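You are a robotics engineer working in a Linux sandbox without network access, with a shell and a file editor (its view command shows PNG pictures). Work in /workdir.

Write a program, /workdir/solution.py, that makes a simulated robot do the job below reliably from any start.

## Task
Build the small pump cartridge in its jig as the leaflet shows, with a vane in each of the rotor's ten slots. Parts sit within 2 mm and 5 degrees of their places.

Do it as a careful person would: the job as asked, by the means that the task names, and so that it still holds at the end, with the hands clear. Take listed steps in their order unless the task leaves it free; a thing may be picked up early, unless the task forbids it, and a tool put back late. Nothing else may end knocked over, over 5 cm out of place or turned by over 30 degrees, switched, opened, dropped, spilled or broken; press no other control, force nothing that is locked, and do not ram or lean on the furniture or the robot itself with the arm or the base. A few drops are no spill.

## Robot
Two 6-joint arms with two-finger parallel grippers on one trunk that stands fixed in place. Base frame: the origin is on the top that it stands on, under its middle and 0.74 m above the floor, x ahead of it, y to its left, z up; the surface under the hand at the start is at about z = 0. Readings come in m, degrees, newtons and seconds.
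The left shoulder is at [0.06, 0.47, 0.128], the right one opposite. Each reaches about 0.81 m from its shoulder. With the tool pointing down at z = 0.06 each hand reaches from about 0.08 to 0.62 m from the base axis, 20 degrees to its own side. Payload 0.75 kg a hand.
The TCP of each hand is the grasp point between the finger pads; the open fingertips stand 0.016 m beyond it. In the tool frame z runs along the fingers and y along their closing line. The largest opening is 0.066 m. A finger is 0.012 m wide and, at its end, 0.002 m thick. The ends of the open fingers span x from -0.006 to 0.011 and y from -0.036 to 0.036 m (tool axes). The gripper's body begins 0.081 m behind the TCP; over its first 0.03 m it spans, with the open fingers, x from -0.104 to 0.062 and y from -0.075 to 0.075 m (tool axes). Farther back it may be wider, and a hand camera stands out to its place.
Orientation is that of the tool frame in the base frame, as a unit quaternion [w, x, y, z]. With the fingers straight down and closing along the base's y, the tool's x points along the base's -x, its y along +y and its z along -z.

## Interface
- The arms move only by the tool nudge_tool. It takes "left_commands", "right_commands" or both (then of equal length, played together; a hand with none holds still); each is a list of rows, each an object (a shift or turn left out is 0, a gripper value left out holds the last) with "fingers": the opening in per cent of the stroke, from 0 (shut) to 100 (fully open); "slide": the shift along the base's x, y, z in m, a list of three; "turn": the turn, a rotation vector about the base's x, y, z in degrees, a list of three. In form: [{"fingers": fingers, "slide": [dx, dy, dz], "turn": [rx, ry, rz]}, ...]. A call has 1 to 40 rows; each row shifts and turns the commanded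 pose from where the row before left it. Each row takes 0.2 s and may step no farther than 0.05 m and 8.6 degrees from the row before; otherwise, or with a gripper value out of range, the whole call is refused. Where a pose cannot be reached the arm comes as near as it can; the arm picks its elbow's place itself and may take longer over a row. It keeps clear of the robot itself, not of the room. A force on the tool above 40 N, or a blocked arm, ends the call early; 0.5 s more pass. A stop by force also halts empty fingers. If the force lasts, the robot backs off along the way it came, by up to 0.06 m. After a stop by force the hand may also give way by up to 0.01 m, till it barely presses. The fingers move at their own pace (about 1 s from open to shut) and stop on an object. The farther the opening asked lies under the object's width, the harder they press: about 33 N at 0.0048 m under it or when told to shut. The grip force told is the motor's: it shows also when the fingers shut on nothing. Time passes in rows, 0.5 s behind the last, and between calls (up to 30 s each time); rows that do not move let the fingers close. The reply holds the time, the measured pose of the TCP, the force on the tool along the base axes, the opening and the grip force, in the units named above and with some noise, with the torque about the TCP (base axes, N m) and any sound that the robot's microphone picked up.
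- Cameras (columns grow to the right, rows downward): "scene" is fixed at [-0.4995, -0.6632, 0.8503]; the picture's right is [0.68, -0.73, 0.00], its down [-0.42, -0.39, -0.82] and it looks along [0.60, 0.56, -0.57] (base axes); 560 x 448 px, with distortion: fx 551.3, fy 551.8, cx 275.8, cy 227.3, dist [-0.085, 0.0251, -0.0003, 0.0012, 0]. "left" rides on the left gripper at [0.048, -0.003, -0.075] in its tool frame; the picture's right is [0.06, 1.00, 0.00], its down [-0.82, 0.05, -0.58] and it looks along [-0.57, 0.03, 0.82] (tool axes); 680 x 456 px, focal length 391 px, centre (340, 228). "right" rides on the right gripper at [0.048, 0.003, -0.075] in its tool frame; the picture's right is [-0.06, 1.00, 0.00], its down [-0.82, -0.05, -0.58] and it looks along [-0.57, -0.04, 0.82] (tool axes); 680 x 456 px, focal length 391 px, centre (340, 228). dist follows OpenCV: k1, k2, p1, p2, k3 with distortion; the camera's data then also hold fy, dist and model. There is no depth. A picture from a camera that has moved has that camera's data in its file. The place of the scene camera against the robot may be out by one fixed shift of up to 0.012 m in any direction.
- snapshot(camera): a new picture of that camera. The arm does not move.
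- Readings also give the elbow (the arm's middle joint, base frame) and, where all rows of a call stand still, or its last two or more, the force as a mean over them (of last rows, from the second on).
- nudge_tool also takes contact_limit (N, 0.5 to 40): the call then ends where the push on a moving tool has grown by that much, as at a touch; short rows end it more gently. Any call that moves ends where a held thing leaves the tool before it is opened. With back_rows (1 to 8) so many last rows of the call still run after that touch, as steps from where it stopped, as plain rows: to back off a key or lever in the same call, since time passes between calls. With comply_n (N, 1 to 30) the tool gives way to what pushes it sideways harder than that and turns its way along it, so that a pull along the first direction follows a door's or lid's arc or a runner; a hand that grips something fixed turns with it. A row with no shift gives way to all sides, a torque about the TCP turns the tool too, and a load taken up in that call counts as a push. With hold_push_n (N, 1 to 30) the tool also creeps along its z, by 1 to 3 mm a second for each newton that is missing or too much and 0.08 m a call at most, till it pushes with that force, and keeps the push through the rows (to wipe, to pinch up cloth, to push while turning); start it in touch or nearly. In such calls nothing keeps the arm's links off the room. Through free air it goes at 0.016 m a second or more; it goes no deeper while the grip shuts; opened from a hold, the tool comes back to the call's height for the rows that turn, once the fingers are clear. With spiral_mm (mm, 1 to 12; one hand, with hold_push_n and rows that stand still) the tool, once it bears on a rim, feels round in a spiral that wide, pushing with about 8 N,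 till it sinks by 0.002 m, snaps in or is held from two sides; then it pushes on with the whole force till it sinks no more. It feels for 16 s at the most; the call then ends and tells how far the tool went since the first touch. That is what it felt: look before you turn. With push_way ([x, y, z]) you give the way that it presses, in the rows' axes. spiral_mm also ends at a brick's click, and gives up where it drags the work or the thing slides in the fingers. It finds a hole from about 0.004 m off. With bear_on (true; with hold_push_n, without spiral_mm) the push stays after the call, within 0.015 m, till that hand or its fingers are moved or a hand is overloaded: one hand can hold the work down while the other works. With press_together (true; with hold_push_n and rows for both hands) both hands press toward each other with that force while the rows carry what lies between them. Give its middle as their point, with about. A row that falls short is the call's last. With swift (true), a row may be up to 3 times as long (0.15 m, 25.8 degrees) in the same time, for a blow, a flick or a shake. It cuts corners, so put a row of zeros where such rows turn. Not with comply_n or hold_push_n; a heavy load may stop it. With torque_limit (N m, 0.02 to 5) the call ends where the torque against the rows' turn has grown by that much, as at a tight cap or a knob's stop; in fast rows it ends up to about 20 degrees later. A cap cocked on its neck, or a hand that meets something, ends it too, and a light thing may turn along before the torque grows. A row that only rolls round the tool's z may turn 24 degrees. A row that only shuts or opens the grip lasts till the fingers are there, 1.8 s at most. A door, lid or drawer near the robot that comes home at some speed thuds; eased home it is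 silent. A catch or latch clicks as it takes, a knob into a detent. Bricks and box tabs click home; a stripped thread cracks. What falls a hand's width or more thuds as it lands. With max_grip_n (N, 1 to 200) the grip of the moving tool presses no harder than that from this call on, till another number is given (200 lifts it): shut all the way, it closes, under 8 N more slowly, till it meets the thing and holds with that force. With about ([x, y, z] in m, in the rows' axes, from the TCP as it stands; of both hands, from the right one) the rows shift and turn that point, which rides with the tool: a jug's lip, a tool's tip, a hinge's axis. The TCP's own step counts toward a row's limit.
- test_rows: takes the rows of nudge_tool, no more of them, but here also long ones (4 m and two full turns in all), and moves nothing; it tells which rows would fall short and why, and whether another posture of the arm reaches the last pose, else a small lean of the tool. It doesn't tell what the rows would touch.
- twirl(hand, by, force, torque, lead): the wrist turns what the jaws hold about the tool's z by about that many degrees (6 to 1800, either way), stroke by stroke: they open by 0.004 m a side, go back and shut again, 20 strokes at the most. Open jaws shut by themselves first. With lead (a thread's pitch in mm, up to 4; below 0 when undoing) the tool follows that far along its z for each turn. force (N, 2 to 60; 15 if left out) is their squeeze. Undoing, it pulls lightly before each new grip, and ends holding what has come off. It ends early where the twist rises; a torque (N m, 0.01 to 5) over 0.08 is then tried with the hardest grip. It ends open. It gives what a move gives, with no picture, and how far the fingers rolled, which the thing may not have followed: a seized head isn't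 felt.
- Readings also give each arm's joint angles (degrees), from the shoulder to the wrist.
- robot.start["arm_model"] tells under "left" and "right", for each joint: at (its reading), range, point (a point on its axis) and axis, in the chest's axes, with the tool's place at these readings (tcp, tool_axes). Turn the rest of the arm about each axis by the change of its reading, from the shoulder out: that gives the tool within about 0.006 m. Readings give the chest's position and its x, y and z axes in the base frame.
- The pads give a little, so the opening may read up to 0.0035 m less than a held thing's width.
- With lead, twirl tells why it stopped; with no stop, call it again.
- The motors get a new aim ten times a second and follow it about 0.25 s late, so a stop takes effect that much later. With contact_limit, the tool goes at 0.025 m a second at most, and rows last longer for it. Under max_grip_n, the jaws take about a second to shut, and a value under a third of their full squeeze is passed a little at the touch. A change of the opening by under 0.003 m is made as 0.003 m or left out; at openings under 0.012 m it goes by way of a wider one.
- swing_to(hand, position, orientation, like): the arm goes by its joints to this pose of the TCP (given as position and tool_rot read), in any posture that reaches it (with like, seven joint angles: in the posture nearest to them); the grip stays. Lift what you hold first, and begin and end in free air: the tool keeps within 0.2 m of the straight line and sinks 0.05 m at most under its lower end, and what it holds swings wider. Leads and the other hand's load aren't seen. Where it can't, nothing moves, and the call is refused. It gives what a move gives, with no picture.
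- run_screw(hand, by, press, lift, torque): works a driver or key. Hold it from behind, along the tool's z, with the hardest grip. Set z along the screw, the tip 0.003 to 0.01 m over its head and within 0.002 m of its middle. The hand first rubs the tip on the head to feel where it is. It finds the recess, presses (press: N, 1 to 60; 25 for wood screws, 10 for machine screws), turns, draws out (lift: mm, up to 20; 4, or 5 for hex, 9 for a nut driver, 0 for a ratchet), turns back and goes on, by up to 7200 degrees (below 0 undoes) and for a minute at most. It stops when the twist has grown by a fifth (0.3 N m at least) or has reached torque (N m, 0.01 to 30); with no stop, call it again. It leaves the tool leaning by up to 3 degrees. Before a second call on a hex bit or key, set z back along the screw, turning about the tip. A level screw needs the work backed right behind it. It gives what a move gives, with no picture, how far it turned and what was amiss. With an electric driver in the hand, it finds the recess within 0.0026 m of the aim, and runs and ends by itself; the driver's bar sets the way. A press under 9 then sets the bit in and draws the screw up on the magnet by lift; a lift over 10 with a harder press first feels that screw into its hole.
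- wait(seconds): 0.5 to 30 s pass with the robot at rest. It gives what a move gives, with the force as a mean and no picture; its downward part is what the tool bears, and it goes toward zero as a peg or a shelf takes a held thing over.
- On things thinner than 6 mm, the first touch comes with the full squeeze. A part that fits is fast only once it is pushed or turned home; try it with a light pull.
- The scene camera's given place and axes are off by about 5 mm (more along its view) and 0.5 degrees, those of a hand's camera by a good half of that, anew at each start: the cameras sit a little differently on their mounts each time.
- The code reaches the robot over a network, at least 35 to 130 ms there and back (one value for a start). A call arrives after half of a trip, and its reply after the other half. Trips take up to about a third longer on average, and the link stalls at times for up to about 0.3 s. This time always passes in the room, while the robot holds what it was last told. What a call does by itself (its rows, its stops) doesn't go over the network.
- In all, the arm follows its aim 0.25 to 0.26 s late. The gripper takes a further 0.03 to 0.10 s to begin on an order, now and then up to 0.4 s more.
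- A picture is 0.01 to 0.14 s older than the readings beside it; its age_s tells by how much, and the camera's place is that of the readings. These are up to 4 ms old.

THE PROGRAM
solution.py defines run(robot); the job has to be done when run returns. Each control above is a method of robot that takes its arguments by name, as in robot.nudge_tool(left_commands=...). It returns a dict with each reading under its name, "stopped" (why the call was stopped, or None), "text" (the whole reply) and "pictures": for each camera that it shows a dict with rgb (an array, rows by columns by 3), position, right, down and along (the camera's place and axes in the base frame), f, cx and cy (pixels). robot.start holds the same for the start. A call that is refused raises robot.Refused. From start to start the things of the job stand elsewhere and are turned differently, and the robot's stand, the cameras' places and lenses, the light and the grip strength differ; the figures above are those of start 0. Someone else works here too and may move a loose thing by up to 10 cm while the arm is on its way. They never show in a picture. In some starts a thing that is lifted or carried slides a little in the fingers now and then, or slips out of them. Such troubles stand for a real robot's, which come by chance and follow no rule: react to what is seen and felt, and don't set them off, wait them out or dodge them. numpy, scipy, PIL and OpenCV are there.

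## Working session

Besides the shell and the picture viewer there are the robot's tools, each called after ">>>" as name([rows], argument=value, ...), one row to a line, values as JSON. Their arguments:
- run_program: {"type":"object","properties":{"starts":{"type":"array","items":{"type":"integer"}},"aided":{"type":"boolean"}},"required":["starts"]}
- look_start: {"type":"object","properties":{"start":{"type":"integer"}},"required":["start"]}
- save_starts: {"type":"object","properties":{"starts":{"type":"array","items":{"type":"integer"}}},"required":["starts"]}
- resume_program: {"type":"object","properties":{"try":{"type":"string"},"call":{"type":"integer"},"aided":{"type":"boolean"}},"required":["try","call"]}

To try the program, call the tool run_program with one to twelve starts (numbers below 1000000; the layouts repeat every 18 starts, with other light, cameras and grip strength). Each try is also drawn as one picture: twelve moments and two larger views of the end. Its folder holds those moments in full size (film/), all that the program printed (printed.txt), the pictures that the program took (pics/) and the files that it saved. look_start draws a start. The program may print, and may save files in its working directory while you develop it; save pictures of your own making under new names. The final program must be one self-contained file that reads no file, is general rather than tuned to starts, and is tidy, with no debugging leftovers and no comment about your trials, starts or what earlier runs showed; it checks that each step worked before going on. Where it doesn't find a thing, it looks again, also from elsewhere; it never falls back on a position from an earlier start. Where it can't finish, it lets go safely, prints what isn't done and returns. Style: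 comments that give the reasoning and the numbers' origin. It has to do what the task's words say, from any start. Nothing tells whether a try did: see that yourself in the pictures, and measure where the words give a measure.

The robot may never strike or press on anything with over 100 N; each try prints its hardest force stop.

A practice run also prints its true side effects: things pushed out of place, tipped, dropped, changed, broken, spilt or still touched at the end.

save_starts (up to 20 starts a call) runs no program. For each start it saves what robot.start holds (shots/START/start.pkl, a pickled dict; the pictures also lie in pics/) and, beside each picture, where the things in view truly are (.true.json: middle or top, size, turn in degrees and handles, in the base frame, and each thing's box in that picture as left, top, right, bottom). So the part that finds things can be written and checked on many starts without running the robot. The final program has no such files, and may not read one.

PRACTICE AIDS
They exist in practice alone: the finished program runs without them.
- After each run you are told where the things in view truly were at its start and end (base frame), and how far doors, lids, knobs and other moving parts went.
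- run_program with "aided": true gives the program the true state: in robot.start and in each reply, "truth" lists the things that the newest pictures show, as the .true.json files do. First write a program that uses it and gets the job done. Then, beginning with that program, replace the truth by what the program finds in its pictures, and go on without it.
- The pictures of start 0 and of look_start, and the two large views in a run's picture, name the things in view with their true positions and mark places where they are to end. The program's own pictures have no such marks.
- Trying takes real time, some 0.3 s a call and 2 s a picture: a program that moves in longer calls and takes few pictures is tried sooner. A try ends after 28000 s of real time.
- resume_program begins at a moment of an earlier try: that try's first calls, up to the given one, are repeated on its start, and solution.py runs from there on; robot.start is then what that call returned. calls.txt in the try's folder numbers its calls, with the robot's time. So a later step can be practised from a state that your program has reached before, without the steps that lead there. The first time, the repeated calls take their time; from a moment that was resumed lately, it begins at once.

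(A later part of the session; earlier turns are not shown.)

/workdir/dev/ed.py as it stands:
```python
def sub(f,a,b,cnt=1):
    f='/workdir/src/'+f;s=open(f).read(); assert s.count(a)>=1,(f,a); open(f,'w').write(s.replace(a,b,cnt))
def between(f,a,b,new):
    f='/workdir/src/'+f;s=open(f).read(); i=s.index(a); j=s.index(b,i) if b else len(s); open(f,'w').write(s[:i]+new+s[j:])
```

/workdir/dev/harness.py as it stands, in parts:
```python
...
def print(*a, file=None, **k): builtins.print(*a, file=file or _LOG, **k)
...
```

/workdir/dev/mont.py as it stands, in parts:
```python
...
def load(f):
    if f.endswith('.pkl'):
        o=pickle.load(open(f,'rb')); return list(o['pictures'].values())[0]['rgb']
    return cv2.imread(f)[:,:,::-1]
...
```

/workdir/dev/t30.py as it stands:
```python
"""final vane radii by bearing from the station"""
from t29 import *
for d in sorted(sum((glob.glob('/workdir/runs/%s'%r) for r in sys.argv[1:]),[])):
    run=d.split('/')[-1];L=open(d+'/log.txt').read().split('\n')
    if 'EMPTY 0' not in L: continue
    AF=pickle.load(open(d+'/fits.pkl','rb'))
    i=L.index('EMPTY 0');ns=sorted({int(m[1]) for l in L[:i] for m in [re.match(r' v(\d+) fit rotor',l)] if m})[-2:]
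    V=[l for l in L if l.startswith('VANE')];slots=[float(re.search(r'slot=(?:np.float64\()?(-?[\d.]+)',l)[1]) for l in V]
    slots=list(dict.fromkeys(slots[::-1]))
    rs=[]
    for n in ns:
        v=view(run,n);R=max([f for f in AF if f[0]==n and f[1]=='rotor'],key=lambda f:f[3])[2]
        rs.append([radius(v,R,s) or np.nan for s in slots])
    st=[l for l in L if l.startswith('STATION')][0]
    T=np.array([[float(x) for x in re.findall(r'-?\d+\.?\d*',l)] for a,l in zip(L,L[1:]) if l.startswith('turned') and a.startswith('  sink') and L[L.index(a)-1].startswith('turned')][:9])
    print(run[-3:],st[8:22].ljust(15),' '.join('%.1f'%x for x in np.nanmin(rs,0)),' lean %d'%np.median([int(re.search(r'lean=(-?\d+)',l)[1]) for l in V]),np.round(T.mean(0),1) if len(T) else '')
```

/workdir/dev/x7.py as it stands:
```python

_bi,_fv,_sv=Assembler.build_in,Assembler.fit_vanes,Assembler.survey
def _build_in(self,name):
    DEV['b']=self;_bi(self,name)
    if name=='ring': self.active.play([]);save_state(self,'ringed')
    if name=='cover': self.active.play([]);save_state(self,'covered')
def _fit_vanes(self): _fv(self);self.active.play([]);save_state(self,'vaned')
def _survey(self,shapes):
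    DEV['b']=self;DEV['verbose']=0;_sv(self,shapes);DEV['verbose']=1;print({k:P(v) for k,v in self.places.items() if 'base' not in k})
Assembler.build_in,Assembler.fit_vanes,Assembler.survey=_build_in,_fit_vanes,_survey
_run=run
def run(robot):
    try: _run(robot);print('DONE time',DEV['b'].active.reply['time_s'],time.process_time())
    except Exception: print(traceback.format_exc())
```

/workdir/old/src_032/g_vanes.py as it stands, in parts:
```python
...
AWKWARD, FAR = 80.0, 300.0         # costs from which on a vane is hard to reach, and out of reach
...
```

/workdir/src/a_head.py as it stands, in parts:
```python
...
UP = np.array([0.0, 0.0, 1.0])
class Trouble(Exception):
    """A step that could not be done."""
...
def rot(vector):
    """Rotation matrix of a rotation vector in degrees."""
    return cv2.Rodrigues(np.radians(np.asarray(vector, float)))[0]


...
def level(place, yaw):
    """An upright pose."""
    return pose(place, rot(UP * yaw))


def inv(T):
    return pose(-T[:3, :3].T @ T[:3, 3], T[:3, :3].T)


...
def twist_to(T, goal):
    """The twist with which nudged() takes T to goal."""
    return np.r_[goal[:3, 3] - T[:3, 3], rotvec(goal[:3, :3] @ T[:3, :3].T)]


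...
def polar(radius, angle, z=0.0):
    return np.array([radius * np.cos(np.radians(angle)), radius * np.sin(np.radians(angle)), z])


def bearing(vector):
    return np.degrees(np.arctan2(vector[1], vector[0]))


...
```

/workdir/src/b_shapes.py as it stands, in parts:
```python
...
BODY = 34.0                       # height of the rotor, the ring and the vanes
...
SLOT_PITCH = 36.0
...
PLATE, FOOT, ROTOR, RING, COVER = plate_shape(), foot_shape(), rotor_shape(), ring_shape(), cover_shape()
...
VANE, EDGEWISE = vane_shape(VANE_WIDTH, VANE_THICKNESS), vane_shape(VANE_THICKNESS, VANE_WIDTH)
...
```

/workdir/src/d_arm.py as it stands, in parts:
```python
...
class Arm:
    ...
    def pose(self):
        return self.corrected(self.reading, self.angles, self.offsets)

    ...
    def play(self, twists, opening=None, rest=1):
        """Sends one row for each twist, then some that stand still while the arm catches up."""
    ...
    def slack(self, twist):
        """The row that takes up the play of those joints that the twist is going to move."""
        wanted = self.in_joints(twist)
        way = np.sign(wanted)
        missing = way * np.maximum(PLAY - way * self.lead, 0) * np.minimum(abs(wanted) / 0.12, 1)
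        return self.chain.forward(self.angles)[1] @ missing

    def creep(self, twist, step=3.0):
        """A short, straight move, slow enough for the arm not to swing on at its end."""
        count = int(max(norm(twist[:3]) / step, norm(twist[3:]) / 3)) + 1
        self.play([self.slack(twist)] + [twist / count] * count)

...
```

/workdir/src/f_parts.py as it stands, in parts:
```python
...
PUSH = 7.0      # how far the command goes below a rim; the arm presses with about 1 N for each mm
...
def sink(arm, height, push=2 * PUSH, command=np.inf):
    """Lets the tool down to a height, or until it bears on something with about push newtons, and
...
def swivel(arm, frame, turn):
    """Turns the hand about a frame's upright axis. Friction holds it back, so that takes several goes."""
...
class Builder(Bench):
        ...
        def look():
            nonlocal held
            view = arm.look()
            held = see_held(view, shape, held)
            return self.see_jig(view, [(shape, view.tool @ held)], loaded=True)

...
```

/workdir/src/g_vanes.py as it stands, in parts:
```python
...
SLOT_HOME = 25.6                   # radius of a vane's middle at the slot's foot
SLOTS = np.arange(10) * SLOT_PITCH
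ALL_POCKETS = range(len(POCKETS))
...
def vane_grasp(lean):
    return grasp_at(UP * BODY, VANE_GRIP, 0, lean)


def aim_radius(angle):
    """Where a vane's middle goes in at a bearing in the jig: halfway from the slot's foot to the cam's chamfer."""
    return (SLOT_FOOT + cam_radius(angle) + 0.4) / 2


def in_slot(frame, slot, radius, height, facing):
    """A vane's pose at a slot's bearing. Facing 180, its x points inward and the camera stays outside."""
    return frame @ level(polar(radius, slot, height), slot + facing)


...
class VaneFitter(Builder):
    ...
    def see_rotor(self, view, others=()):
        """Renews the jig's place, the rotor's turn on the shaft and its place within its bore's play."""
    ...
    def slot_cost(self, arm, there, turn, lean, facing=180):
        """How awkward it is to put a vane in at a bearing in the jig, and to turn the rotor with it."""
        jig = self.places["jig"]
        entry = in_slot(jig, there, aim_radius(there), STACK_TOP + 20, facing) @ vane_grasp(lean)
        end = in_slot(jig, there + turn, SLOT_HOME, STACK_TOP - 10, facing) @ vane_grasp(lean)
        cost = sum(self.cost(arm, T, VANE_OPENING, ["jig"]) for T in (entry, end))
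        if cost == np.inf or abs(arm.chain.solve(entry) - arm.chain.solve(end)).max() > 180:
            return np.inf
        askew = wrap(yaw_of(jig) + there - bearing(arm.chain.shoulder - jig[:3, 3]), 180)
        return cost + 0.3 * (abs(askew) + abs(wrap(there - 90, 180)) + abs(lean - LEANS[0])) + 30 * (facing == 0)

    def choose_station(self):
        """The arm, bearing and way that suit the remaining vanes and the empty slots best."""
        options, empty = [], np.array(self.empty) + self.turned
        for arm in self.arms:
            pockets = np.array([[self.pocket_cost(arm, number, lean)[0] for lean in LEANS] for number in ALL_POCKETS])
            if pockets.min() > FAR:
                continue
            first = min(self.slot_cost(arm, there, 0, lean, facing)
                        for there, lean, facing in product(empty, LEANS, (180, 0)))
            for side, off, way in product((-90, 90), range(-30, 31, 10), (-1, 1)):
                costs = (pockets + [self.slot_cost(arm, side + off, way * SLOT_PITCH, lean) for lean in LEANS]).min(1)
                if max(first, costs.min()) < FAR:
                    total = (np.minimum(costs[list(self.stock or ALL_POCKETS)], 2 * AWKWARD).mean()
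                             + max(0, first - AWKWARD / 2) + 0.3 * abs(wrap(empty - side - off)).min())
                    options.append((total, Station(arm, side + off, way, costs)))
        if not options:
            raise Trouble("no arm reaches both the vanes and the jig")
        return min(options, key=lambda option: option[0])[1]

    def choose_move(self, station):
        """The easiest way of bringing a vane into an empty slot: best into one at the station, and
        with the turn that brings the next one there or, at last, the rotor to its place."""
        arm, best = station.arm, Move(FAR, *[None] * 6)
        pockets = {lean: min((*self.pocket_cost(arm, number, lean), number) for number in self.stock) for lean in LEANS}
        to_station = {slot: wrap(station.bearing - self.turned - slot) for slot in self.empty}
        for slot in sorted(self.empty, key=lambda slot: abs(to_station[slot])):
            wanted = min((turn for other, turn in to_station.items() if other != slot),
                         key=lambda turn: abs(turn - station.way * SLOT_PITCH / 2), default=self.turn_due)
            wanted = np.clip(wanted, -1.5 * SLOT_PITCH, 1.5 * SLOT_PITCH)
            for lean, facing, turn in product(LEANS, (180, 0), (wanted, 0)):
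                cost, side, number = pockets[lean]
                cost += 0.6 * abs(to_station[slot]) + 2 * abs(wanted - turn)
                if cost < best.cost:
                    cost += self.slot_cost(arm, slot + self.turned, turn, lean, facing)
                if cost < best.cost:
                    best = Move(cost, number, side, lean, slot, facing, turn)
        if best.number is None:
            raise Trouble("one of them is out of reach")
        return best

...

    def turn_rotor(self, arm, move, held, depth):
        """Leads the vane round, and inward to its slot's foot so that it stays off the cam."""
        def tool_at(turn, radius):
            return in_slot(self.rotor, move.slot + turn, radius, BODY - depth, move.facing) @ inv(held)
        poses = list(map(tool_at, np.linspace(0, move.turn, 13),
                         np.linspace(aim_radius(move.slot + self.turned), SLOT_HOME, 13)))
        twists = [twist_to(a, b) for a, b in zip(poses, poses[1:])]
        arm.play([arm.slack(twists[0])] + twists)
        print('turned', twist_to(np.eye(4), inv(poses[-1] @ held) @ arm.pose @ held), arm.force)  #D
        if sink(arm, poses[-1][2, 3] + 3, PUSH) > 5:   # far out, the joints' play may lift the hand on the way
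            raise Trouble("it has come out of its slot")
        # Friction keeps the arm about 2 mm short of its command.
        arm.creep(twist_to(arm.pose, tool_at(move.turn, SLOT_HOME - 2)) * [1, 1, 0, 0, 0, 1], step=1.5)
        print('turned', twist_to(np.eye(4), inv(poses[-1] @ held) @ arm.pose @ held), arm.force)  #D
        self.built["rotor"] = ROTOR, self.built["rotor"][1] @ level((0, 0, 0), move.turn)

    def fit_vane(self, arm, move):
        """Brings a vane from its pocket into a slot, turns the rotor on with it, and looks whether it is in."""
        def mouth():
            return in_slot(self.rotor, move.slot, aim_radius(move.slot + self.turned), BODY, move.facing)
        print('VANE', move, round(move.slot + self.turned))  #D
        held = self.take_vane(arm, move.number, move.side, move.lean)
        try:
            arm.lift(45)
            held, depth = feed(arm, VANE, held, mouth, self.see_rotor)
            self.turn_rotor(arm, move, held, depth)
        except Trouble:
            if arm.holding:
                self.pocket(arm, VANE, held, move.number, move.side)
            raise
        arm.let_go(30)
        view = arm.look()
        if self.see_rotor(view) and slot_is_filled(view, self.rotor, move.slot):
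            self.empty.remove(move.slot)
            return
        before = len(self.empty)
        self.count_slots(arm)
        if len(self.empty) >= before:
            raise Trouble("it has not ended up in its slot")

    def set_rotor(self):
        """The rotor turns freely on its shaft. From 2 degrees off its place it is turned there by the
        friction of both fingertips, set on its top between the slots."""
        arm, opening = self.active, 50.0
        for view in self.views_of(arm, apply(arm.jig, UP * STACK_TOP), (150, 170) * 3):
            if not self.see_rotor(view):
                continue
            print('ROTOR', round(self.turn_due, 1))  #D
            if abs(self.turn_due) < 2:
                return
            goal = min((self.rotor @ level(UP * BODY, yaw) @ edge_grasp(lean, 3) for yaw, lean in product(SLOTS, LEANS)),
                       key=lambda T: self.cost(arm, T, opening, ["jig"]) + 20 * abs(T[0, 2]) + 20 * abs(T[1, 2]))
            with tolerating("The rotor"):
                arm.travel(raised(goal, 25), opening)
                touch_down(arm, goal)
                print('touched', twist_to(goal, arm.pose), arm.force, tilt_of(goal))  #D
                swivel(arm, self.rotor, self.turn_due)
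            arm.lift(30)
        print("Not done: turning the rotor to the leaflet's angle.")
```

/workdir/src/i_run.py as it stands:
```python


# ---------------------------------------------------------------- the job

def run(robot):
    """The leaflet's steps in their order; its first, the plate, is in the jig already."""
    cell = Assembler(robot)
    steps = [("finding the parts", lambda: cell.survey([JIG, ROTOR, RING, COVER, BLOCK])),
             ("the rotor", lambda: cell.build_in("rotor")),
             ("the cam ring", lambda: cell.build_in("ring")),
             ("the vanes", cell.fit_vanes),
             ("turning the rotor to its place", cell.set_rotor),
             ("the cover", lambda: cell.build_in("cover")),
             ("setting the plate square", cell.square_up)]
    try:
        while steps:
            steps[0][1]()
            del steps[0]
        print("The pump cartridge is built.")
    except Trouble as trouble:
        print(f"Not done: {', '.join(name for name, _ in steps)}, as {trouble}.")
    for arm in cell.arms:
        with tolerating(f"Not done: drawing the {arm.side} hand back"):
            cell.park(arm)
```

```bash
cd /workdir; ls shots/0/pics | head; python3 - <<'E'
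import json,glob
f=sorted(glob.glob('/workdir/shots/0/pics/*scene*.true.json'))[0]
d=json.load(open(f));print(json.dumps(d)[:1500])
E
cat dev/ed.py; cat dev/x14h.py; cat dev/t27.py
```

```text
000_left.json
000_left.png
000_left.true.json
000_right.json
000_right.png
000_right.true.json
000_scene.json
000_scene.png
000_scene.true.json
{"time_s": 0.0, "things": [{"name": "slotted rotor", "centre": [0.333, 0.179, 0.017], "size": [0.062, 0.062, 0.034], "yaw": 109.0, "tilt": 0, "foot_top_z": [0.0, 0.034], "box": [246, 217, 271, 241]}, {"name": "small cam ring", "centre": [0.122, 0.123, 0.017], "size": [0.092, 0.092, 0.034], "yaw": 135.0, "tilt": 0, "foot_top_z": [0.0, 0.034], "box": [195, 258, 233, 294]}, {"name": "inlet cover", "centre": [0.39, 0.047, 0.014], "size": [0.088, 0.092, 0.028], "yaw": 22.0, "tilt": 0, "foot_top_z": [0.0, 0.028], "box": [293, 232, 329, 256]}, {"name": "small vane", "centre": [0.156, -0.067, 0.021], "size": [0.01, 0.003, 0.034], "yaw": 19.0, "tilt": 0, "foot_top_z": [0.004, 0.038], "box": [281, 299, 283, 310]}, {"name": "small vane", "centre": [0.166, -0.096, 0.021], "size": [0.01, 0.003, 0.034], "yaw": 19.0, "tilt": 0, "foot_top_z": [0.004, 0.038], "box": [294, 303, 296, 313]}, {"name": "small vane", "centre": [0.175, -0.124, 0.021], "size": [0.01, 0.003, 0.034], "yaw": 19.0, "tilt": 0, "foot_top_z": [0.004, 0.038], "box": [306, 308, 310, 318]}, {"name": "small vane", "centre": [0.185, -0.152, 0.021], "size": [0.01, 0.003, 0.034], "yaw": 19.0, "tilt": 0, "foot_top_z": [0.004, 0.038], "box": [320, 311, 322, 322]}, {"name": "small vane", "centre": [0.195, -0.181, 0.021], "size": [0.01, 0.003, 0.034], "yaw": 19.0, "tilt": 0, "foot_top_z": [0.004, 0.038], "box": [332, 315, 336, 326]}, {"name": "small vane", "centre": [0.192, -0.055, 0.021], "size":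 [0.01, 0.003, 0.034], "yaw": 19.0, "t
def sub(f,a,b,cnt=1):
    f='/workdir/src/'+f;s=open(f).read(); assert s.count(a)>=1,(f,a); open(f,'w').write(s.replace(a,b,cnt))
def between(f,a,b,new):
    f='/workdir/src/'+f;s=open(f).read(); i=s.index(a); j=s.index(b,i) if b else len(s); open(f,'w').write(s[:i]+new+s[j:])
def vane_radius(v,R,slot):
    r=np.arange(18,38,.1)
    P_=apply(R@level((0,0,0),slot),[[[x,y,34] for x in r] for y in (-.7,0,.7)])
    if not v.unhidden(P_[1,::10][2:-3],[(PLATE,R@pose(-UP*32))]).all(): return np.nan
    b=v.colours(v.project(P_)).mean((0,2))
    g=np.gradient(b)
    c=np.arange(25,30.5,.1)
    sc=np.interp(c-4.7,r,g)-np.interp(c+4.7,r,g)
    return c[sc.argmax()]
def measure(b,tag):
    arm=b.active
    for view in b.views_of(arm, apply(arm.jig, UP * STACK_TOP), (150,)):
        if b.see_rotor(view):
            print('RADII',tag,view.n,'due %.1f'%b.turn_due,' '.join('%d:%.1f'%(wrap(s+b.turned),vane_radius(view,b.rotor,s)) for s in SLOTS))
def nearest(b,there): return min(SLOTS,key=lambda s:abs(wrap(s+b.turned-there)))
import re,glob,sys,numpy as np
def w(a,p=36): return (a+p/2)%p-p/2
rows=[]
for d in sorted(sum((glob.glob('/workdir/runs/%03d_start*'%int(r)) for r in sys.argv[1:]),[])):
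    L=open(d+'/log.txt').read().split('\n');cur=None;jig=0;out=[];rot=None;best=0;vn=None
    for l in L:
        m=re.match(r' v(\d+) (fit|find) (jig|rotor) \(\S+ \S+ \S+ y(\S+) t\S+\) sc (\S+)',l)
        if m:
            if m[3]=='jig': jig=float(m[4])
            else:
                if m[1]!=vn: best=0;vn=m[1]
                if float(m[5])>best: best=float(m[5]);rot=float(m[4])-jig
        if l.startswith('VANE'): cur=dict(turn=float(re.search(r'turn=(?:np.float64\()?(-?[\d.]+)',l)[1]))
        if cur is not None:
            if l.startswith('  entry'): cur['before']=rot
            if l.startswith('   slot') and 'before' in cur:
                out.append((cur['turn'],w(rot-cur['before']-cur['turn'])));cur=None
    print(d[-12:],' '.join('%d:%.1f'%o for o in out),'final %.1f'%w(rot-18));rows+=out
r=np.array(rows)
for name,m in (('zero',abs(r[:,0])<1),('small',(abs(r[:,0])>=1)&(abs(r[:,0])<25)),('big',abs(r[:,0])>=25)):
    e=r[m,1]*np.where(r[m,0]<0,-1,1)
    if m.any(): print(name,m.sum(),'mean %.2f sd %.2f'%(e.mean(),e.std()),np.round(np.percentile(abs(e),[50,90,99]),1))
```

```bash
cd /workdir/dev; python3 t27.py 41 42 | tail -3; cat > e.py <<'E'
from ed import *
between('g_vanes.py','\n    def set_rotor',None,'')
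sub('i_run.py','''             ("turning the rotor to its place", cell.set_rotor),\n''','')
sub('g_vanes.py','''SLOTS = np.arange(10)''','''TIP_IN = 4.0                       # a vane comes to stand where its lower end is, so that end leads by this angle
SLOTS = np.arange(10)''')
sub('g_vanes.py','''def in_slot(frame, slot, radius, height, facing):
    """A vane's pose at a slot's bearing. Facing 180, its x points inward and the camera stays outside."""
    return frame @ level(polar(radius, slot, height), slot + facing)
''','''def in_slot(frame, slot, radius, height, facing, tilt=0.0):
    """A vane's pose at a slot's bearing. Facing 180, its x points inward and the camera stays outside."""
    return frame @ level(polar(radius, slot, height), slot) @ pose(axes=rot([0, tilt, 0]) @ rot(UP * facing))
''')
sub('g_vanes.py','''STACK_TOP - 10, facing) @ vane_grasp(lean)''','''STACK_TOP - 10, facing, TIP_IN) @ vane_grasp(lean)''')
sub('g_vanes.py','''            wanted = min((turn for other, turn in to_station.items() if other != slot),
                         key=lambda turn: abs(turn - station.way * SLOT_PITCH / 2), default=self.turn_due)
''','''            turns = [turn for other, turn in to_station.items() if other != slot] or self.turn_due + SLOTS - 180
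            wanted = min(turns, key=lambda turn: abs(turn - 0.7 * station.way * SLOT_PITCH))
''')
sub('g_vanes.py','''                    total = (np.minimum(costs[list(self.stock or ALL_POCKETS)], 2 * AWKWARD).mean()
''','''                    total = (np.minimum(costs[list(self.stock or ALL_POCKETS)], 2 * AWKWARD).mean() + 25 * (way < 0)
''')
between('g_vanes.py','    def turn_rotor','    def fit_vane','''    def turn_rotor(self, arm, move, held, depth):
        """Leads the vane round, and inward to its slot's foot so that it stays off the cam."""
        def tool_at(turn, radius, tilt):
            return in_slot(self.rotor, move.slot + turn, radius, BODY - depth, move.facing, tilt) @ inv(held)
        start, end = (0, aim_radius(move.slot + self.turned), 0), (move.turn, SLOT_HOME, TIP_IN)
        poses = list(starmap(tool_at, np.linspace(start, end, 13)))
        twists = [twist_to(a, b) for a, b in zip(poses, poses[1:])]
        arm.play([arm.slack(twists[0])] + twists)
        print('turned', twist_to(np.eye(4), inv(poses[-1] @ held) @ arm.pose @ held), arm.force)  #D
        if sink(arm, poses[-1][2, 3] + 3, PUSH) > 5:   # far out, the joints' play may lift the hand on the way
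            raise Trouble("it has come out of its slot")
        # Friction keeps the arm about 2 mm short of its command.
        arm.creep(twist_to(arm.pose, tool_at(move.turn, SLOT_HOME - 2, TIP_IN)) * [1, 1, 0, 0, 0, 1], step=1.5)
        print('turned', twist_to(np.eye(4), inv(poses[-1] @ held) @ arm.pose @ held), arm.force)  #D
        self.built["rotor"] = ROTOR, self.built["rotor"][1] @ level((0, 0, 0), move.turn)

    def trim_rotor(self, arm, held):
        """A turn by a vane misses by about 1.5 degrees; the last one is checked while the vane is still held."""
        for _ in range(3):
            view = arm.look()
            seen = self.see_rotor(view, [(VANE, view.tool @ held)])
            print('TRIM', seen, round(self.turn_due, 1))  #D
            if not seen or not 2 < abs(self.turn_due) < 9:
                return
            swivel(arm, self.rotor, self.turn_due)

''')
sub('g_vanes.py','''            self.turn_rotor(arm, move, held, depth)
''','''            self.turn_rotor(arm, move, held, depth)
            if len(self.empty) == 1:
                self.trim_rotor(arm, held)
''')
E
python3 e.py; cd ..; sh dev/build.sh dev dev/x7.py; sed -i 's/\^SQUARE/^TRIM\\|^SQUARE/' dev/sum.sh; cat dev/sum.sh; tail -30 src/g_vanes.py
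```

```text
zero 24 mean 0.18 sd 0.61 [0.4 1.  1.4]
small 2 mean -0.18 sd 0.61 [0.6 0.7 0.8]
big 214 mean -0.73 sd 1.52 [1.1 2.9 4. ]
#!/bin/sh
for d in /workdir/runs/$1_start*; do echo "== $(basename $d) $(grep -c '!!' $d/log.txt) stops, $(grep -c '^VANE' $d/log.txt) picks, $(grep -c '  entry' $d/log.txt) entries"; grep -h 'left the tool\|^DROP\|^TRUTH\|EMPTY\|^Not done\|^TRIM\|^SQUARE\|^RESCUE\|^CLEAR\|^The \|^A vane\|DONE\|Trouble\|Slip\|Error\|Stopped\|STATION' $d/log.txt | grep -v 'raise ' | cut -c1-150 | uniq -c | cut -c6-; done
            print('TRIM', seen, round(self.turn_due, 1))  #D
            if not seen or not 2 < abs(self.turn_due) < 9:
                return
            swivel(arm, self.rotor, self.turn_due)

    def fit_vane(self, arm, move):
        """Brings a vane from its pocket into a slot, turns the rotor on with it, and looks whether it is in."""
        def mouth():
            return in_slot(self.rotor, move.slot, aim_radius(move.slot + self.turned), BODY, move.facing)
        print('VANE', move, round(move.slot + self.turned))  #D
        held = self.take_vane(arm, move.number, move.side, move.lean)
        try:
            arm.lift(45)
            held, depth = feed(arm, VANE, held, mouth, self.see_rotor)
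            self.turn_rotor(arm, move, held, depth)
            if len(self.empty) == 1:
                self.trim_rotor(arm, held)
        except Trouble:
            if arm.holding:
                self.pocket(arm, VANE, held, move.number, move.side)
            raise
        arm.let_go(30)
        view = arm.look()
        if self.see_rotor(view) and slot_is_filled(view, self.rotor, move.slot):
            self.empty.remove(move.slot)
            return
        before = len(self.empty)
        self.count_slots(arm)
        if len(self.empty) >= before:
            raise Trouble("it has not ended up in its slot")
```

>>> run_program(starts=[144,145,146,147,148,149,150,151,152,153,154,155])

```text
start 144: the program ran to its end; ended at 960 s after 555 calls; force stops 0; side effects: none; picture: runs/047_start144/film.png
truly, at the start (base frame, m): slotted rotor middle [0.333, 0.179, 0.017], turned 109.0 degrees; small cam ring middle [0.122, 0.123, 0.017], turned 135.0 degrees; inlet cover middle [0.39, 0.047, 0.014], turned 22.0 degrees; small vane middle [0.156, -0.067, 0.021], turned 19.0 degrees; small vane middle [0.166, -0.096, 0.021], turned 19.0 degrees; small vane middle [0.175, -0.124, 0.021], turned 19.0 degrees; small vane middle [0.185, -0.152, 0.021], turned 19.0 degrees; small vane middle [0.195, -0.181, 0.021], turned 19.0 degrees; small vane middle [0.192, -0.055, 0.021], turned 19.0 degrees; small vane middle [0.201, -0.083, 0.021], turned 19.0 degrees; small vane middle [0.211, -0.112, 0.021], turned 19.0 degrees; small vane middle [0.221, -0.14, 0.021], turned 19.0 degrees; small vane middle [0.231, -0.168, 0.021], turned 19.0 degrees; outlet plate middle [0.27, 0.05, 0.041], turned -90.0 degrees; leaflet middle [0.573, 0.087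, 0.133], turned -91.0 degrees; vane block middle [0.193, -0.118, 0.008], turned -71.0 degrees
truly, at the end (base frame, m): small cam ring middle [0.27, 0.05, 0.049], turned -90.0 degrees; inlet cover middle [0.27, 0.05, 0.08], turned -90.0 degrees; vane block middle [0.194, -0.117, 0.008], turned -71.0 degrees; outlet plate middle [0.27, 0.05, 0.041], turned -90.0 degrees; box of nitrile gloves middle [0.62, -0.48, 0.033], turned -98.0 degrees; lid middle [0.62, 0.61, 0.153], turned -80.0 degrees

start 145: the program ran to its end; ended at 1027 s after 586 calls; force stops 0; side effects: none; picture: runs/047_start145/film.png
truly, at the start (base frame, m): slotted rotor middle [0.461, 0.345, 0.017], turned -161.0 degrees; small cam ring middle [0.206, 0.384, 0.017], turned 45.0 degrees; inlet cover middle [0.397, 0.178, 0.014], turned 62.0 degrees; small vane middle [0.114, 0.05, 0.021], turned -4.0 degrees; small vane middle [0.112, 0.02, 0.021], turned -4.0 degrees; small vane middle [0.11, -0.01, 0.021], turned -4.0 degrees; small vane middle [0.108, -0.04, 0.021], turned -4.0 degrees; small vane middle [0.105, -0.07, 0.021], turned -4.0 degrees; small vane middle [0.152, 0.047, 0.021], turned -4.0 degrees; small vane middle [0.15, 0.017, 0.021], turned -4.0 degrees; small vane middle [0.148, -0.013, 0.021], turned -4.0 degrees; small vane middle [0.146, -0.043, 0.021], turned -4.0 degrees; small vane middle [0.143, -0.073, 0.021], turned -4.0 degrees; outlet plate middle [0.27, 0.05, 0.041], turned -90.0 degrees; leaflet middle [0.605, -0.026, 0.133], turned -91.0 degrees; vane block middle [0.129, -0.011, 0.008], turned -94.0 degrees
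truly, at the end (base frame, m): small cam ring middle [0.27, 0.05, 0.049], turned 92.0 degrees; inlet cover middle [0.27, 0.05, 0.08], turned -89.0 degrees; outlet plate middle [0.27, 0.05, 0.041], turned -89.0 degrees; box of nitrile gloves middle [0.62, -0.48, 0.033], turned -98.0 degrees; lid middle [0.62, 0.61, 0.153], turned -80.0 degrees

start 146: the program ran to its end; ended at 1114 s after 630 calls; force stops 0; side effects: none; picture: runs/047_start146/film.png
truly, at the start (base frame, m): slotted rotor middle [0.063, 0.178, 0.017], turned 92.0 degrees; small cam ring middle [0.438, 0.478, 0.017], turned 107.0 degrees; inlet cover middle [0.279, 0.34, 0.014], turned -89.0 degrees; small vane middle [0.29, 0.046, 0.021], turned -1.0 degrees; small vane middle [0.289, 0.016, 0.021], turned -1.0 degrees; small vane middle [0.289, -0.014, 0.021], turned -1.0 degrees; small vane middle [0.288, -0.044, 0.021], turned -1.0 degrees; small vane middle [0.287, -0.074, 0.021], turned -1.0 degrees; small vane middle [0.328, 0.045, 0.021], turned -1.0 degrees; small vane middle [0.327, 0.015, 0.021], turned -1.0 degrees; small vane middle [0.327, -0.015, 0.021], turned -1.0 degrees; small vane middle [0.326, -0.045, 0.021], turned -1.0 degrees; small vane middle [0.325, -0.075, 0.021], turned -1.0 degrees; vane block middle [0.308, -0.015, 0.008], turned -91.0 degrees; leaflet middle [0.525, 0.127, 0.133], turned -105.0 degrees; outlet plate middle [0.27, 0.15, 0.041], turned -90.0 degrees
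truly, at the end (base frame, m): small cam ring middle [0.27, 0.15, 0.049], turned 90.0 degrees; inlet cover middle [0.27, 0.15, 0.08], turned -90.0 degrees; outlet plate middle [0.27, 0.15, 0.041], turned -90.0 degrees; leaflet middle [0.525, 0.127, 0.133], turned -105.0 degrees; box of nitrile gloves middle [0.62, -0.38, 0.033], turned -98.0 degrees

start 147: the program ran to its end; ended at 991 s after 567 calls; force stops 0; side effects: none; picture: runs/047_start147/film.png
truly, at the start (base frame, m): slotted rotor middle [0.201, 0.313, 0.017], turned 138.0 degrees; small cam ring middle [0.318, 0.413, 0.017], turned 97.0 degrees; inlet cover middle [0.349, 0.208, 0.014], turned 50.0 degrees; box of nitrile gloves middle [0.57, -0.38, 0.033], turned -98.0 degrees; lid middle [0.57, 0.71, 0.153], turned -80.0 degrees; outlet plate middle [0.22, 0.15, 0.041], turned -90.0 degrees; penetrating oil can middle [0.57, 0.71, 0.081], turned -80.0 degrees; leaflet middle [0.544, 0.085, 0.133], turned -93.0 degrees
truly, at the end (base frame, m): small cam ring middle [0.22, 0.15, 0.049], turned 91.0 degrees; inlet cover middle [0.22, 0.15, 0.08], turned 90.0 degrees; outlet plate middle [0.22, 0.15, 0.041], turned -89.0 degrees; box of nitrile gloves middle [0.57, -0.38, 0.033], turned -98.0 degrees; leaflet middle [0.544, 0.085, 0.133], turned -93.0 degrees

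start 148: the program ran to its end; ended at 1044 s after 568 calls; force stops 0; side effects: none; picture: runs/047_start148/film.png
truly, at the start (base frame, m): slotted rotor middle [0.412, -0.072, 0.017], turned -142.0 degrees; small cam ring middle [0.237, 0.174, 0.017], turned 100.0 degrees; inlet cover middle [0.396, 0.193, 0.014], turned -159.0 degrees; lid middle [0.62, 0.56, 0.153], turned -80.0 degrees; penetrating oil can middle [0.62, 0.56, 0.081], turned -80.0 degrees; box of nitrile gloves middle [0.62, -0.53, 0.033], turned -98.0 degrees; vane block middle [0.198, -0.204, 0.008], turned -62.0 degrees
truly, at the end (base frame, m): small cam ring middle [0.27, 0.0, 0.049], turned -91.0 degrees; inlet cover middle [0.27, 0.0, 0.08], turned 89.0 degrees; vane block middle [0.199, -0.203, 0.008], turned -62.0 degrees; lid middle [0.62, 0.56, 0.153], turned -80.0 degrees; box of nitrile gloves middle [0.62, -0.53, 0.033], turned -98.0 degrees; penetrating oil can middle [0.62, 0.56, 0.081], turned -80.0 degrees; outlet plate middle [0.27, 0.0, 0.041], turned -91.0 degrees

start 149: the program ran to its end; ended at 966 s after 581 calls; force stops 0; side effects: none; picture: runs/047_start149/film.png
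truly, at the start (base frame, m): slotted rotor middle [0.04, 0.198, 0.017], turned -147.0 degrees; small cam ring middle [0.302, 0.461, 0.017], turned -63.0 degrees; inlet cover middle [0.293, 0.291, 0.014], turned 155.0 degrees; small vane middle [0.205, -0.033, 0.021], turned 23.0 degrees; small vane middle [0.216, -0.06, 0.021], turned 23.0 degrees; small vane middle [0.228, -0.088, 0.021], turned 23.0 degrees; small vane middle [0.24, -0.116, 0.021], turned 23.0 degrees; small vane middle [0.251, -0.143, 0.021], turned 23.0 degrees; small vane middle [0.24, -0.018, 0.021], turned 23.0 degrees; small vane middle [0.251, -0.045, 0.021], turned 23.0 degrees; small vane middle [0.263, -0.073, 0.021], turned 23.0 degrees; small vane middle [0.275, -0.101, 0.021], turned 23.0 degrees; small vane middle [0.286, -0.128, 0.021], turned 23.0 degrees; vane block middle [0.245, -0.08, 0.008], turned -67.0 degrees; outlet plate middle [0.27, 0.15, 0.041], turned -90.0 degrees; leaflet middle [0.535, 0.079, 0.133], turned -71.0 degrees
truly, at the end (base frame, m): small cam ring middle [0.27, 0.149, 0.049], turned -89.0 degrees; inlet cover middle [0.27, 0.15, 0.08], turned 91.0 degrees; outlet plate middle [0.27, 0.15, 0.041], turned -89.0 degrees; vane block middle [0.246, -0.083, 0.008], turned -67.0 degrees; box of nitrile gloves middle [0.62, -0.38, 0.033], turned -98.0 degrees; leaflet middle [0.535, 0.079, 0.133], turned -71.0 degrees

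start 150: the program ran to its end; ended at 926 s after 557 calls; force stops 0; side effects: none; picture: runs/047_start150/film.png
truly, at the start (base frame, m): slotted rotor middle [0.291, 0.164, 0.017], turned -179.0 degrees; small cam ring middle [0.256, 0.321, 0.017], turned -69.0 degrees; inlet cover middle [0.421, 0.179, 0.014], turned 174.0 degrees; small vane middle [0.171, -0.055, 0.021], turned -38.0 degrees; small vane middle [0.152, -0.078, 0.021], turned -38.0 degrees; small vane middle [0.134, -0.102, 0.021], turned -38.0 degrees; small vane middle [0.115, -0.125, 0.021], turned -38.0 degrees; small vane middle [0.096, -0.149, 0.021], turned -38.0 degrees; small vane middle [0.201, -0.078, 0.021], turned -38.0 degrees; small vane middle [0.182, -0.102, 0.021], turned -38.0 degrees; small vane middle [0.163, -0.125, 0.021], turned -38.0 degrees; small vane middle [0.145, -0.149, 0.021], turned -38.0 degrees; small vane middle [0.126, -0.172, 0.021], turned -38.0 degrees; outlet plate middle [0.27, 0.05, 0.041], turned -90.0 degrees; leaflet middle [0.604, -0.055, 0.133], turned -91.0 degrees; vane block middle [0.148, -0.114, 0.008], turned -128.0 degrees
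truly, at the end (base frame, m): small cam ring middle [0.27, 0.05, 0.049], turned -90.0 degrees; inlet cover middle [0.27, 0.05, 0.08], turned 90.0 degrees; vane block middle [0.151, -0.109, 0.008], turned -129.0 degrees; outlet plate middle [0.27, 0.05, 0.041], turned -90.0 degrees; box of nitrile gloves middle [0.62, -0.48, 0.033], turned -98.0 degrees; lid middle [0.62, 0.61, 0.153], turned -80.0 degrees

start 151: the program ran to its end; ended at 928 s after 561 calls; force stops 0; side effects: none; picture: runs/047_start151/film.png
truly, at the start (base frame, m): slotted rotor middle [0.146, 0.233, 0.017], turned 161.0 degrees; small cam ring middle [0.365, 0.338, 0.017], turned 65.0 degrees; inlet cover middle [0.388, 0.067, 0.014], turned 162.0 degrees; small vane middle [0.147, 0.102, 0.021], turned -25.0 degrees; small vane middle [0.135, 0.075, 0.021], turned -25.0 degrees; small vane middle [0.122, 0.047, 0.021], turned -25.0 degrees; small vane middle [0.11, 0.02, 0.021], turned -25.0 degrees; small vane middle [0.097, -0.007, 0.021], turned -25.0 degrees; small vane middle [0.182, 0.086, 0.021], turned -25.0 degrees; small vane middle [0.17, 0.059, 0.021], turned -25.0 degrees; small vane middle [0.157, 0.032, 0.021], turned -25.0 degrees; small vane middle [0.144, 0.004, 0.021], turned -25.0 degrees; small vane middle [0.132, -0.023, 0.021], turned -25.0 degrees; box of nitrile gloves middle [0.62, -0.38, 0.033], turned -98.0 degrees; outlet plate middle [0.27, 0.15, 0.041], turned -90.0 degrees; leaflet middle [0.56, 0.144, 0.133], turned -90.0 degrees
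truly, at the end (base frame, m): small cam ring middle [0.27, 0.15, 0.049], turned 91.0 degrees; inlet cover middle [0.27, 0.15, 0.08], turned -89.0 degrees; outlet plate middle [0.27, 0.15, 0.041], turned -89.0 degrees; leaflet middle [0.56, 0.144, 0.133], turned -90.0 degrees; box of nitrile gloves middle [0.62, -0.38, 0.033], turned -98.0 degrees; vane block middle [0.138, 0.036, 0.008], turned -115.0 degrees

start 152: the program ran to its end; ended at 984 s after 590 calls; force stops 0; side effects: none; picture: runs/047_start152/film.png
truly, at the start (base frame, m): slotted rotor middle [0.301, 0.16, 0.017], turned -8.0 degrees; small cam ring middle [0.135, 0.329, 0.017], turned -84.0 degrees; inlet cover middle [0.41, 0.244, 0.014], turned -157.0 degrees; small vane middle [0.175, -0.076, 0.021], turned -32.0 degrees; small vane middle [0.159, -0.102, 0.021], turned -32.0 degrees; small vane middle [0.144, -0.127, 0.021], turned -32.0 degrees; small vane middle [0.128, -0.153, 0.021], turned -32.0 degrees; small vane middle [0.112, -0.178, 0.021], turned -32.0 degrees; small vane middle [0.207, -0.096, 0.021], turned -32.0 degrees; small vane middle [0.192, -0.121, 0.021], turned -32.0 degrees; small vane middle [0.176, -0.147, 0.021], turned -32.0 degrees; small vane middle [0.16, -0.173, 0.021], turned -32.0 degrees; small vane middle [0.145, -0.198, 0.021], turned -32.0 degrees; outlet plate middle [0.27, 0.05, 0.041], turned -90.0 degrees; leaflet middle [0.534, -0.099, 0.133], turned -103.0 degrees; box of nitrile gloves middle [0.62, -0.48, 0.033], turned -98.0 degrees
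truly, at the end (base frame, m): small cam ring middle [0.27, 0.05, 0.049], turned 91.0 degrees; inlet cover middle [0.27, 0.05, 0.08], turned 91.0 degrees; vane block middle [0.158, -0.14, 0.008], turned -122.0 degrees; outlet plate middle [0.27, 0.05, 0.041], turned -89.0 degrees; box of nitrile gloves middle [0.62, -0.48, 0.033], turned -98.0 degrees; leaflet middle [0.534, -0.099, 0.133], turned -103.0 degrees; lid middle [0.62, 0.61, 0.153], turned -80.0 degrees

start 153: the program ran to its end; ended at 1113 s after 646 calls; force stops 0; side effects: none; picture: runs/047_start153/film.png
truly, at the start (base frame, m): slotted rotor middle [0.401, 0.178, 0.017], turned 77.0 degrees; small cam ring middle [0.341, 0.398, 0.017], turned -104.0 degrees; inlet cover middle [0.102, 0.22, 0.014], turned -139.0 degrees; small vane middle [0.296, -0.14, 0.021], turned 21.0 degrees; outlet plate middle [0.27, 0.15, 0.041], turned -90.0 degrees; vane block middle [0.257, -0.091, 0.008], turned -69.0 degrees; leaflet middle [0.599, 0.046, 0.133], turned -88.0 degrees; box of nitrile gloves middle [0.62, -0.38, 0.033], turned -98.0 degrees
truly, at the end (base frame, m): small cam ring middle [0.27, 0.15, 0.049], turned -90.0 degrees; inlet cover middle [0.27, 0.15, 0.08], turned -90.0 degrees; outlet plate middle [0.27, 0.15, 0.041], turned -90.0 degrees; vane block middle [0.257, -0.086, 0.008], turned -68.0 degrees; box of nitrile gloves middle [0.62, -0.38, 0.033], turned -98.0 degrees

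start 154: the program ran to its end; ended at 1249 s after 669 calls; force stops 0; side effects: none; picture: runs/047_start154/film.png
truly, at the start (base frame, m): slotted rotor middle [0.317, -0.075, 0.017], turned -81.0 degrees; small cam ring middle [0.065, 0.143, 0.017], turned -80.0 degrees; inlet cover middle [0.348, 0.115, 0.014], turned 25.0 degrees; lid middle [0.57, 0.51, 0.153], turned -80.0 degrees; penetrating oil can middle [0.57, 0.51, 0.081], turned -80.0 degrees; leaflet middle [0.515, -0.229, 0.133], turned -85.0 degrees; vane block middle [0.108, -0.229, 0.008], turned -110.0 degrees; outlet plate middle [0.22, -0.05, 0.041], turned -90.0 degrees
truly, at the end (base frame, m): small cam ring middle [0.22, -0.05, 0.049], turned 90.0 degrees; inlet cover middle [0.22, -0.05, 0.08], turned -90.0 degrees; vane block middle [0.107, -0.233, 0.008], turned -110.0 degrees; lid middle [0.57, 0.51, 0.153], turned -80.0 degrees; leaflet middle [0.515, -0.229, 0.133], turned -85.0 degrees; penetrating oil can middle [0.57, 0.51, 0.081], turned -80.0 degrees; outlet plate middle [0.22, -0.05, 0.041], turned -90.0 degrees; box of nitrile gloves middle [0.57, -0.58, 0.033], turned -98.0 degrees

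start 155: the program ran to its end; ended at 1114 s after 663 calls; force stops 0; side effects: none; picture: runs/047_start155/film.png
truly, at the start (base frame, m): slotted rotor middle [0.195, 0.345, 0.017], turned -82.0 degrees; small cam ring middle [0.302, 0.509, 0.017], turned 72.0 degrees; inlet cover middle [0.417, 0.143, 0.014], turned 173.0 degrees; vane block middle [0.235, -0.015, 0.008], turned -93.0 degrees; outlet plate middle [0.27, 0.15, 0.041], turned -90.0 degrees; leaflet middle [0.586, 0.065, 0.133], turned -89.0 degrees
truly, at the end (base frame, m): small cam ring middle [0.27, 0.15, 0.049], turned 89.0 degrees; inlet cover middle [0.27, 0.15, 0.08], turned -91.0 degrees; outlet plate middle [0.27, 0.15, 0.041], turned -91.0 degrees; box of nitrile gloves middle [0.62, -0.38, 0.033], turned -98.0 degrees; vane block middle [0.234, -0.005, 0.008], turned -92.0 degrees
```

```bash
cd /workdir/dev; sh sum.sh 047 | grep -v 'EMPTY\|DONE'; python3 t30.py '047_*' 2>&1 | tail -30; python3 t27.py 47
```

```text
== 047_start144 0 stops, 10 picks, 14 entries
 1 STATION right (-90, 1, array([15.61, 15.23, 14.95, 14.83, 14.83, 14.86, 14.45, 14.17, 14.07, 14.3 ]))
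 1 TRIM True 1.9
 1 SQUARE -0.4
 1 The pump cartridge is built.
== 047_start145 0 stops, 10 picks, 14 entries
 1 STATION right (-90, 1, array([20.76, 21.83, 25.09, 37.64, 56.47, 17.3 , 18.99, 23.23, 28.27, 35.92]))
 1 TRIM True 2.2
 1 TRIM True 0.9
 1 SQUARE -1.2
 1 The pump cartridge is built.
== 047_start146 0 stops, 10 picks, 17 entries
 1 STATION left (90, 1, array([   inf,  45.85,  32.79,  27.64,  24.28, 118.06,  42.85,  32.05,  29.96,  27.55]))
 1 STATION left (90, 1, array([   inf,  42.8 ,  30.99,  27.41,  23.92, 101.91,  39.16,  31.9 ,  29.57,  27.32]))
 1 TRIM True 1.5
 1 SQUARE 0.3
 1 The pump cartridge is built.
== 047_start147 0 stops, 10 picks, 14 entries
 1 The ring: it is no longer where it was.
 1 STATION left (90, 1, array([29.81, 28.89, 28.12, 27.43, 26.81, 23.6 , 22.27, 21.4 , 20.63, 19.93]))
 1 TRIM True 2.0
 1 TRIM True -1.5
 1 SQUARE 0.1
 1 The pump cartridge is built.
== 047_start148 0 stops, 10 picks, 13 entries
 1 STATION right (-90, 1, array([16.08, 15.49, 15.29, 15.58, 15.88, 15.68, 15.23, 14.86, 15.11, 15.57]))
 1 TRIM True 1.1
 1 SQUARE 1.5
 1 The pump cartridge is built.
== 047_start149 1 stops, 10 picks, 17 entries
 1 STATION right (-100, 1, array([21.58, 21.29, 21.34, 23.09, 28.57, 22.18, 22.96, 26.1 , 42.19, 73.72]))
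 1 TRIM True 2.6
 1 TRIM True -0.4
 1 SQUARE -0.9
 1 The pump cartridge is built.
== 047_start150 0 stops, 10 picks, 13 entries
 1 STATION right (-90, 1, array([27.07, 24.33, 23.57, 22.8 , 22.  , 24.45, 23.76, 23.07, 22.38, 21.69]))
 1 TRIM True 2.0
 1 TRIM True -0.8
 1 SQUARE -0.7
 1 The pump cartridge is built.
== 047_start151 0 stops, 10 picks, 15 entries
 1 STATION right (-100, 1, array([19.48, 18.63, 18.27, 19.05, 32.11, 19.19, 18.4 , 18.22, 18.95, 71.82]))
 1 TRIM True 0.9
 1 SQUARE -1.0
 1 The pump cartridge is built.
== 047_start152 13 stops, 10 picks, 13 entries
 1 The rotor: it is no longer where it was.
 1 The ring: the fingers do not get down beside it.
 1 STATION right (-90, 1, array([23.28, 22.6 , 21.91, 21.2 , 20.47, 22.49, 21.89, 21.27, 20.62, 19.94]))
 1 TRIM True 0.9
 1 SQUARE -0.9
 1 The pump cartridge is built.
== 047_start153 5 stops, 10 picks, 17 entries
 1 STATION right (-100, 1, array([21.77, 21.67, 21.86, 25.31, 32.08, 23.33, 25.09, 28.85, 49.24, 86.41]))
 1 STATION right (-100, 1, array([22.74, 22.66, 23.57, 31.32, 43.16, 26.01, 31.12, 38.24, 75.59,   inf]))
 1 TRIM True -0.4
 1 SQUARE -0.2
 1 The pump cartridge is built.
== 047_start154 0 stops, 10 picks, 14 entries
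 2 The ring: the fingers shut to 16.0 mm instead of 12.9 mm.
 1 STATION right (-90, 1, array([19.31, 18.82, 18.36, 17.92, 17.67, 18.94, 18.47, 17.97, 17.55, 17.32]))
 1 TRIM True -0.2
 1 SQUARE -0.1
 1 The pump cartridge is built.
== 047_start155 0 stops, 10 picks, 17 entries
 1 STATION left (90, 1, array([111.18,  38.88,  28.79,  25.66,  24.  , 123.45,  36.03,  26.35,  23.75,  22.88]))
 1 STATION left (90, 1, array([80.96, 29.8 , 23.43, 23.08, 28.65, 93.01, 34.51, 27.05, 23.22, 23.22]))
 1 TRIM True 3.3
 1 TRIM True 2.1
 1 TRIM True -0.3
 1 SQUARE 1.2
 1 The pump cartridge is built.
144 right (-90, 1,  26.6 26.6 26.0 26.6 26.3 26.5 26.4 26.2 26.5 26.1  lean -22 [-0.3 -0.2 -0.5  1.8  0.4 -0.3 -3.6 -7.6  1.5]
145 right (-90, 1,  26.2 26.3 26.4 27.0 26.8 26.6 26.5 26.5 27.0 26.6  lean -28 [ 0.8 -1.5  0.5 -0.  -1.4 -0.3 -4.8 -9.6  0.3]
146 left (90, 1, a  26.9 26.2 26.5 26.5 26.3 26.1 25.9 25.9 26.2 26.8  lean -22 [ 0.6  0.   0.2  0.  -0.1  0.1 -4.1 10.   0.7]
147 left (90, 1, a  26.0 26.8 26.5 26.5 26.6 26.4 26.1 26.2 26.7 27.0  lean -22 [ 0.5 -0.3  1.4 -0.2 -0.1 -0.1 -2.2 10.3  0.1]
148 right (-90, 1,  26.0 26.2 26.4 26.9 27.1 26.6 26.6 26.5 26.7 26.4  lean -22 [ 1.1 -0.3  0.6  1.  -1.4 -0.5 -1.6 -5.4  0.6]
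149 right (-100, 1  26.4 25.7 26.5 26.2 26.5 26.4 26.7 26.3 26.3 26.7  lean -37 [  0.6  -0.   -1.6   1.9  -0.2  -0.4  -7.7 -16.3   1. ]
150 right (-90, 1,  27.5 26.5 26.6 26.8 26.9 26.6 26.3 26.3 26.5 26.3  lean -22 [-0.3  0.5 -1.2  1.6  0.2 -0.4 -4.8 -9.   0.5]
151 right (-100, 1  28.8 26.9 26.2 26.3 25.8 25.8 26.0 26.4 26.2 26.9  lean -41 [ -0.2   0.1  -2.    1.3   0.6  -0.4  -7.3 -14.5   1.2]
152 right (-90, 1,  26.2 25.8 26.2 27.1 27.1 27.5 26.6 26.4 26.3 27.0  lean -22 [ 1.5 -1.6  1.8  1.  -2.9 -0.5 -1.8 -7.3  0.2]
153 right (-100, 1  27.5 26.0 26.1 26.2 25.7 25.4 25.4 26.1 26.2 26.8  lean -41 [  0.3  -1.2  -1.5  -0.2  -0.3  -0.2  -7.2 -14.    1.2]
154 right (-90, 1,  27.0 25.8 26.2 26.7 26.4 26.7 26.5 26.8 26.8 27.2  lean -22 [ 0.3 -1.3 -2.6 -1.4  1.2  0.1 -5.4 -8.   0.1]
155 left (90, 1, a  26.3 26.9 26.7 26.7 26.8 26.2 26.6 26.1 26.7 26.7  lean -8 [ 3.5  2.7  0.2  3.8 -2.  -0.4 -2.6  5.2 -0.2]
047_start144 35:-1.6 37:-0.9 36:0.4 35:-2.0 37:-2.7 38:-0.9 37:-1.4 37:1.0 34:-1.8 37:-2.2 final -0.4
047_start145 35:-1.0 36:-2.5 38:-1.5 36:2.8 32:1.0 35:1.7 33:-0.7 36:2.0 34:-1.1 35:0.7 final 0.2
047_start146 35:-2.3 38:-2.0 38:-0.1 36:-1.2 36:0.1 35:-0.1 35:-0.0 36:-1.9 37:-1.0 37:-2.9 final -2.3
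047_start147 36:-0.1 35:0.2 36:-0.1 36:-0.1 35:-1.4 37:3.8 32:5.0 31:4.3 31:5.1 31:2.5 final 1.8
047_start148 34:-2.2 39:0.2 35:-0.3 35:-0.3 36:-1.1 36:-0.7 36:-0.9 35:0.3 36:-1.4 36:-0.8 final 0.7
047_start149 26:2.3 34:0.7 35:0.4 35:3.9 31:0.7 35:0.8 34:-1.8 37:-0.7 37:-2.3 13:1.0 final 0.9
047_start150 36:-0.8 36:-2.7 39:0.1 35:-2.9 38:-0.7 36:-0.3 36:-0.3 35:-1.5 37:-3.9 40:0.7 final 2.8
047_start151 25:-0.1 36:-1.3 37:0.0 36:0.3 36:1.3 33:-1.0 36:1.0 34:-0.6 36:1.2 8:-1.1 final -1.3
047_start152 36:0.6 35:2.7 32:1.9 34:-0.4 36:0.5 34:2.3 33:0.2 35:-1.2 36:-1.9 37:-0.6 final 0.6
047_start153 25:0.3 35:1.6 34:-1.4 38:-0.4 37:-2.6 37:-2.0 37:1.2 35:-2.4 39:-1.7 12:-1.0 final -0.8
047_start154 36:-1.9 37:0.2 35:0.4 34:0.8 35:0.4 35:0.8 35:-0.3 35:0.0 35:0.3 35:0.4 final 1.6
047_start155 35:-4.7 41:-3.8 39:0.5 35:-3.8 39:-2.5 38:-1.3 36:-2.2 38:-2.4 39:-4.2 40:1.4 final 1.1
small 3 mean -0.35 sd 0.98 [1.  1.1 1.1]
big 117 mean -0.37 sd 1.81 [1.1 2.8 5. ]
```

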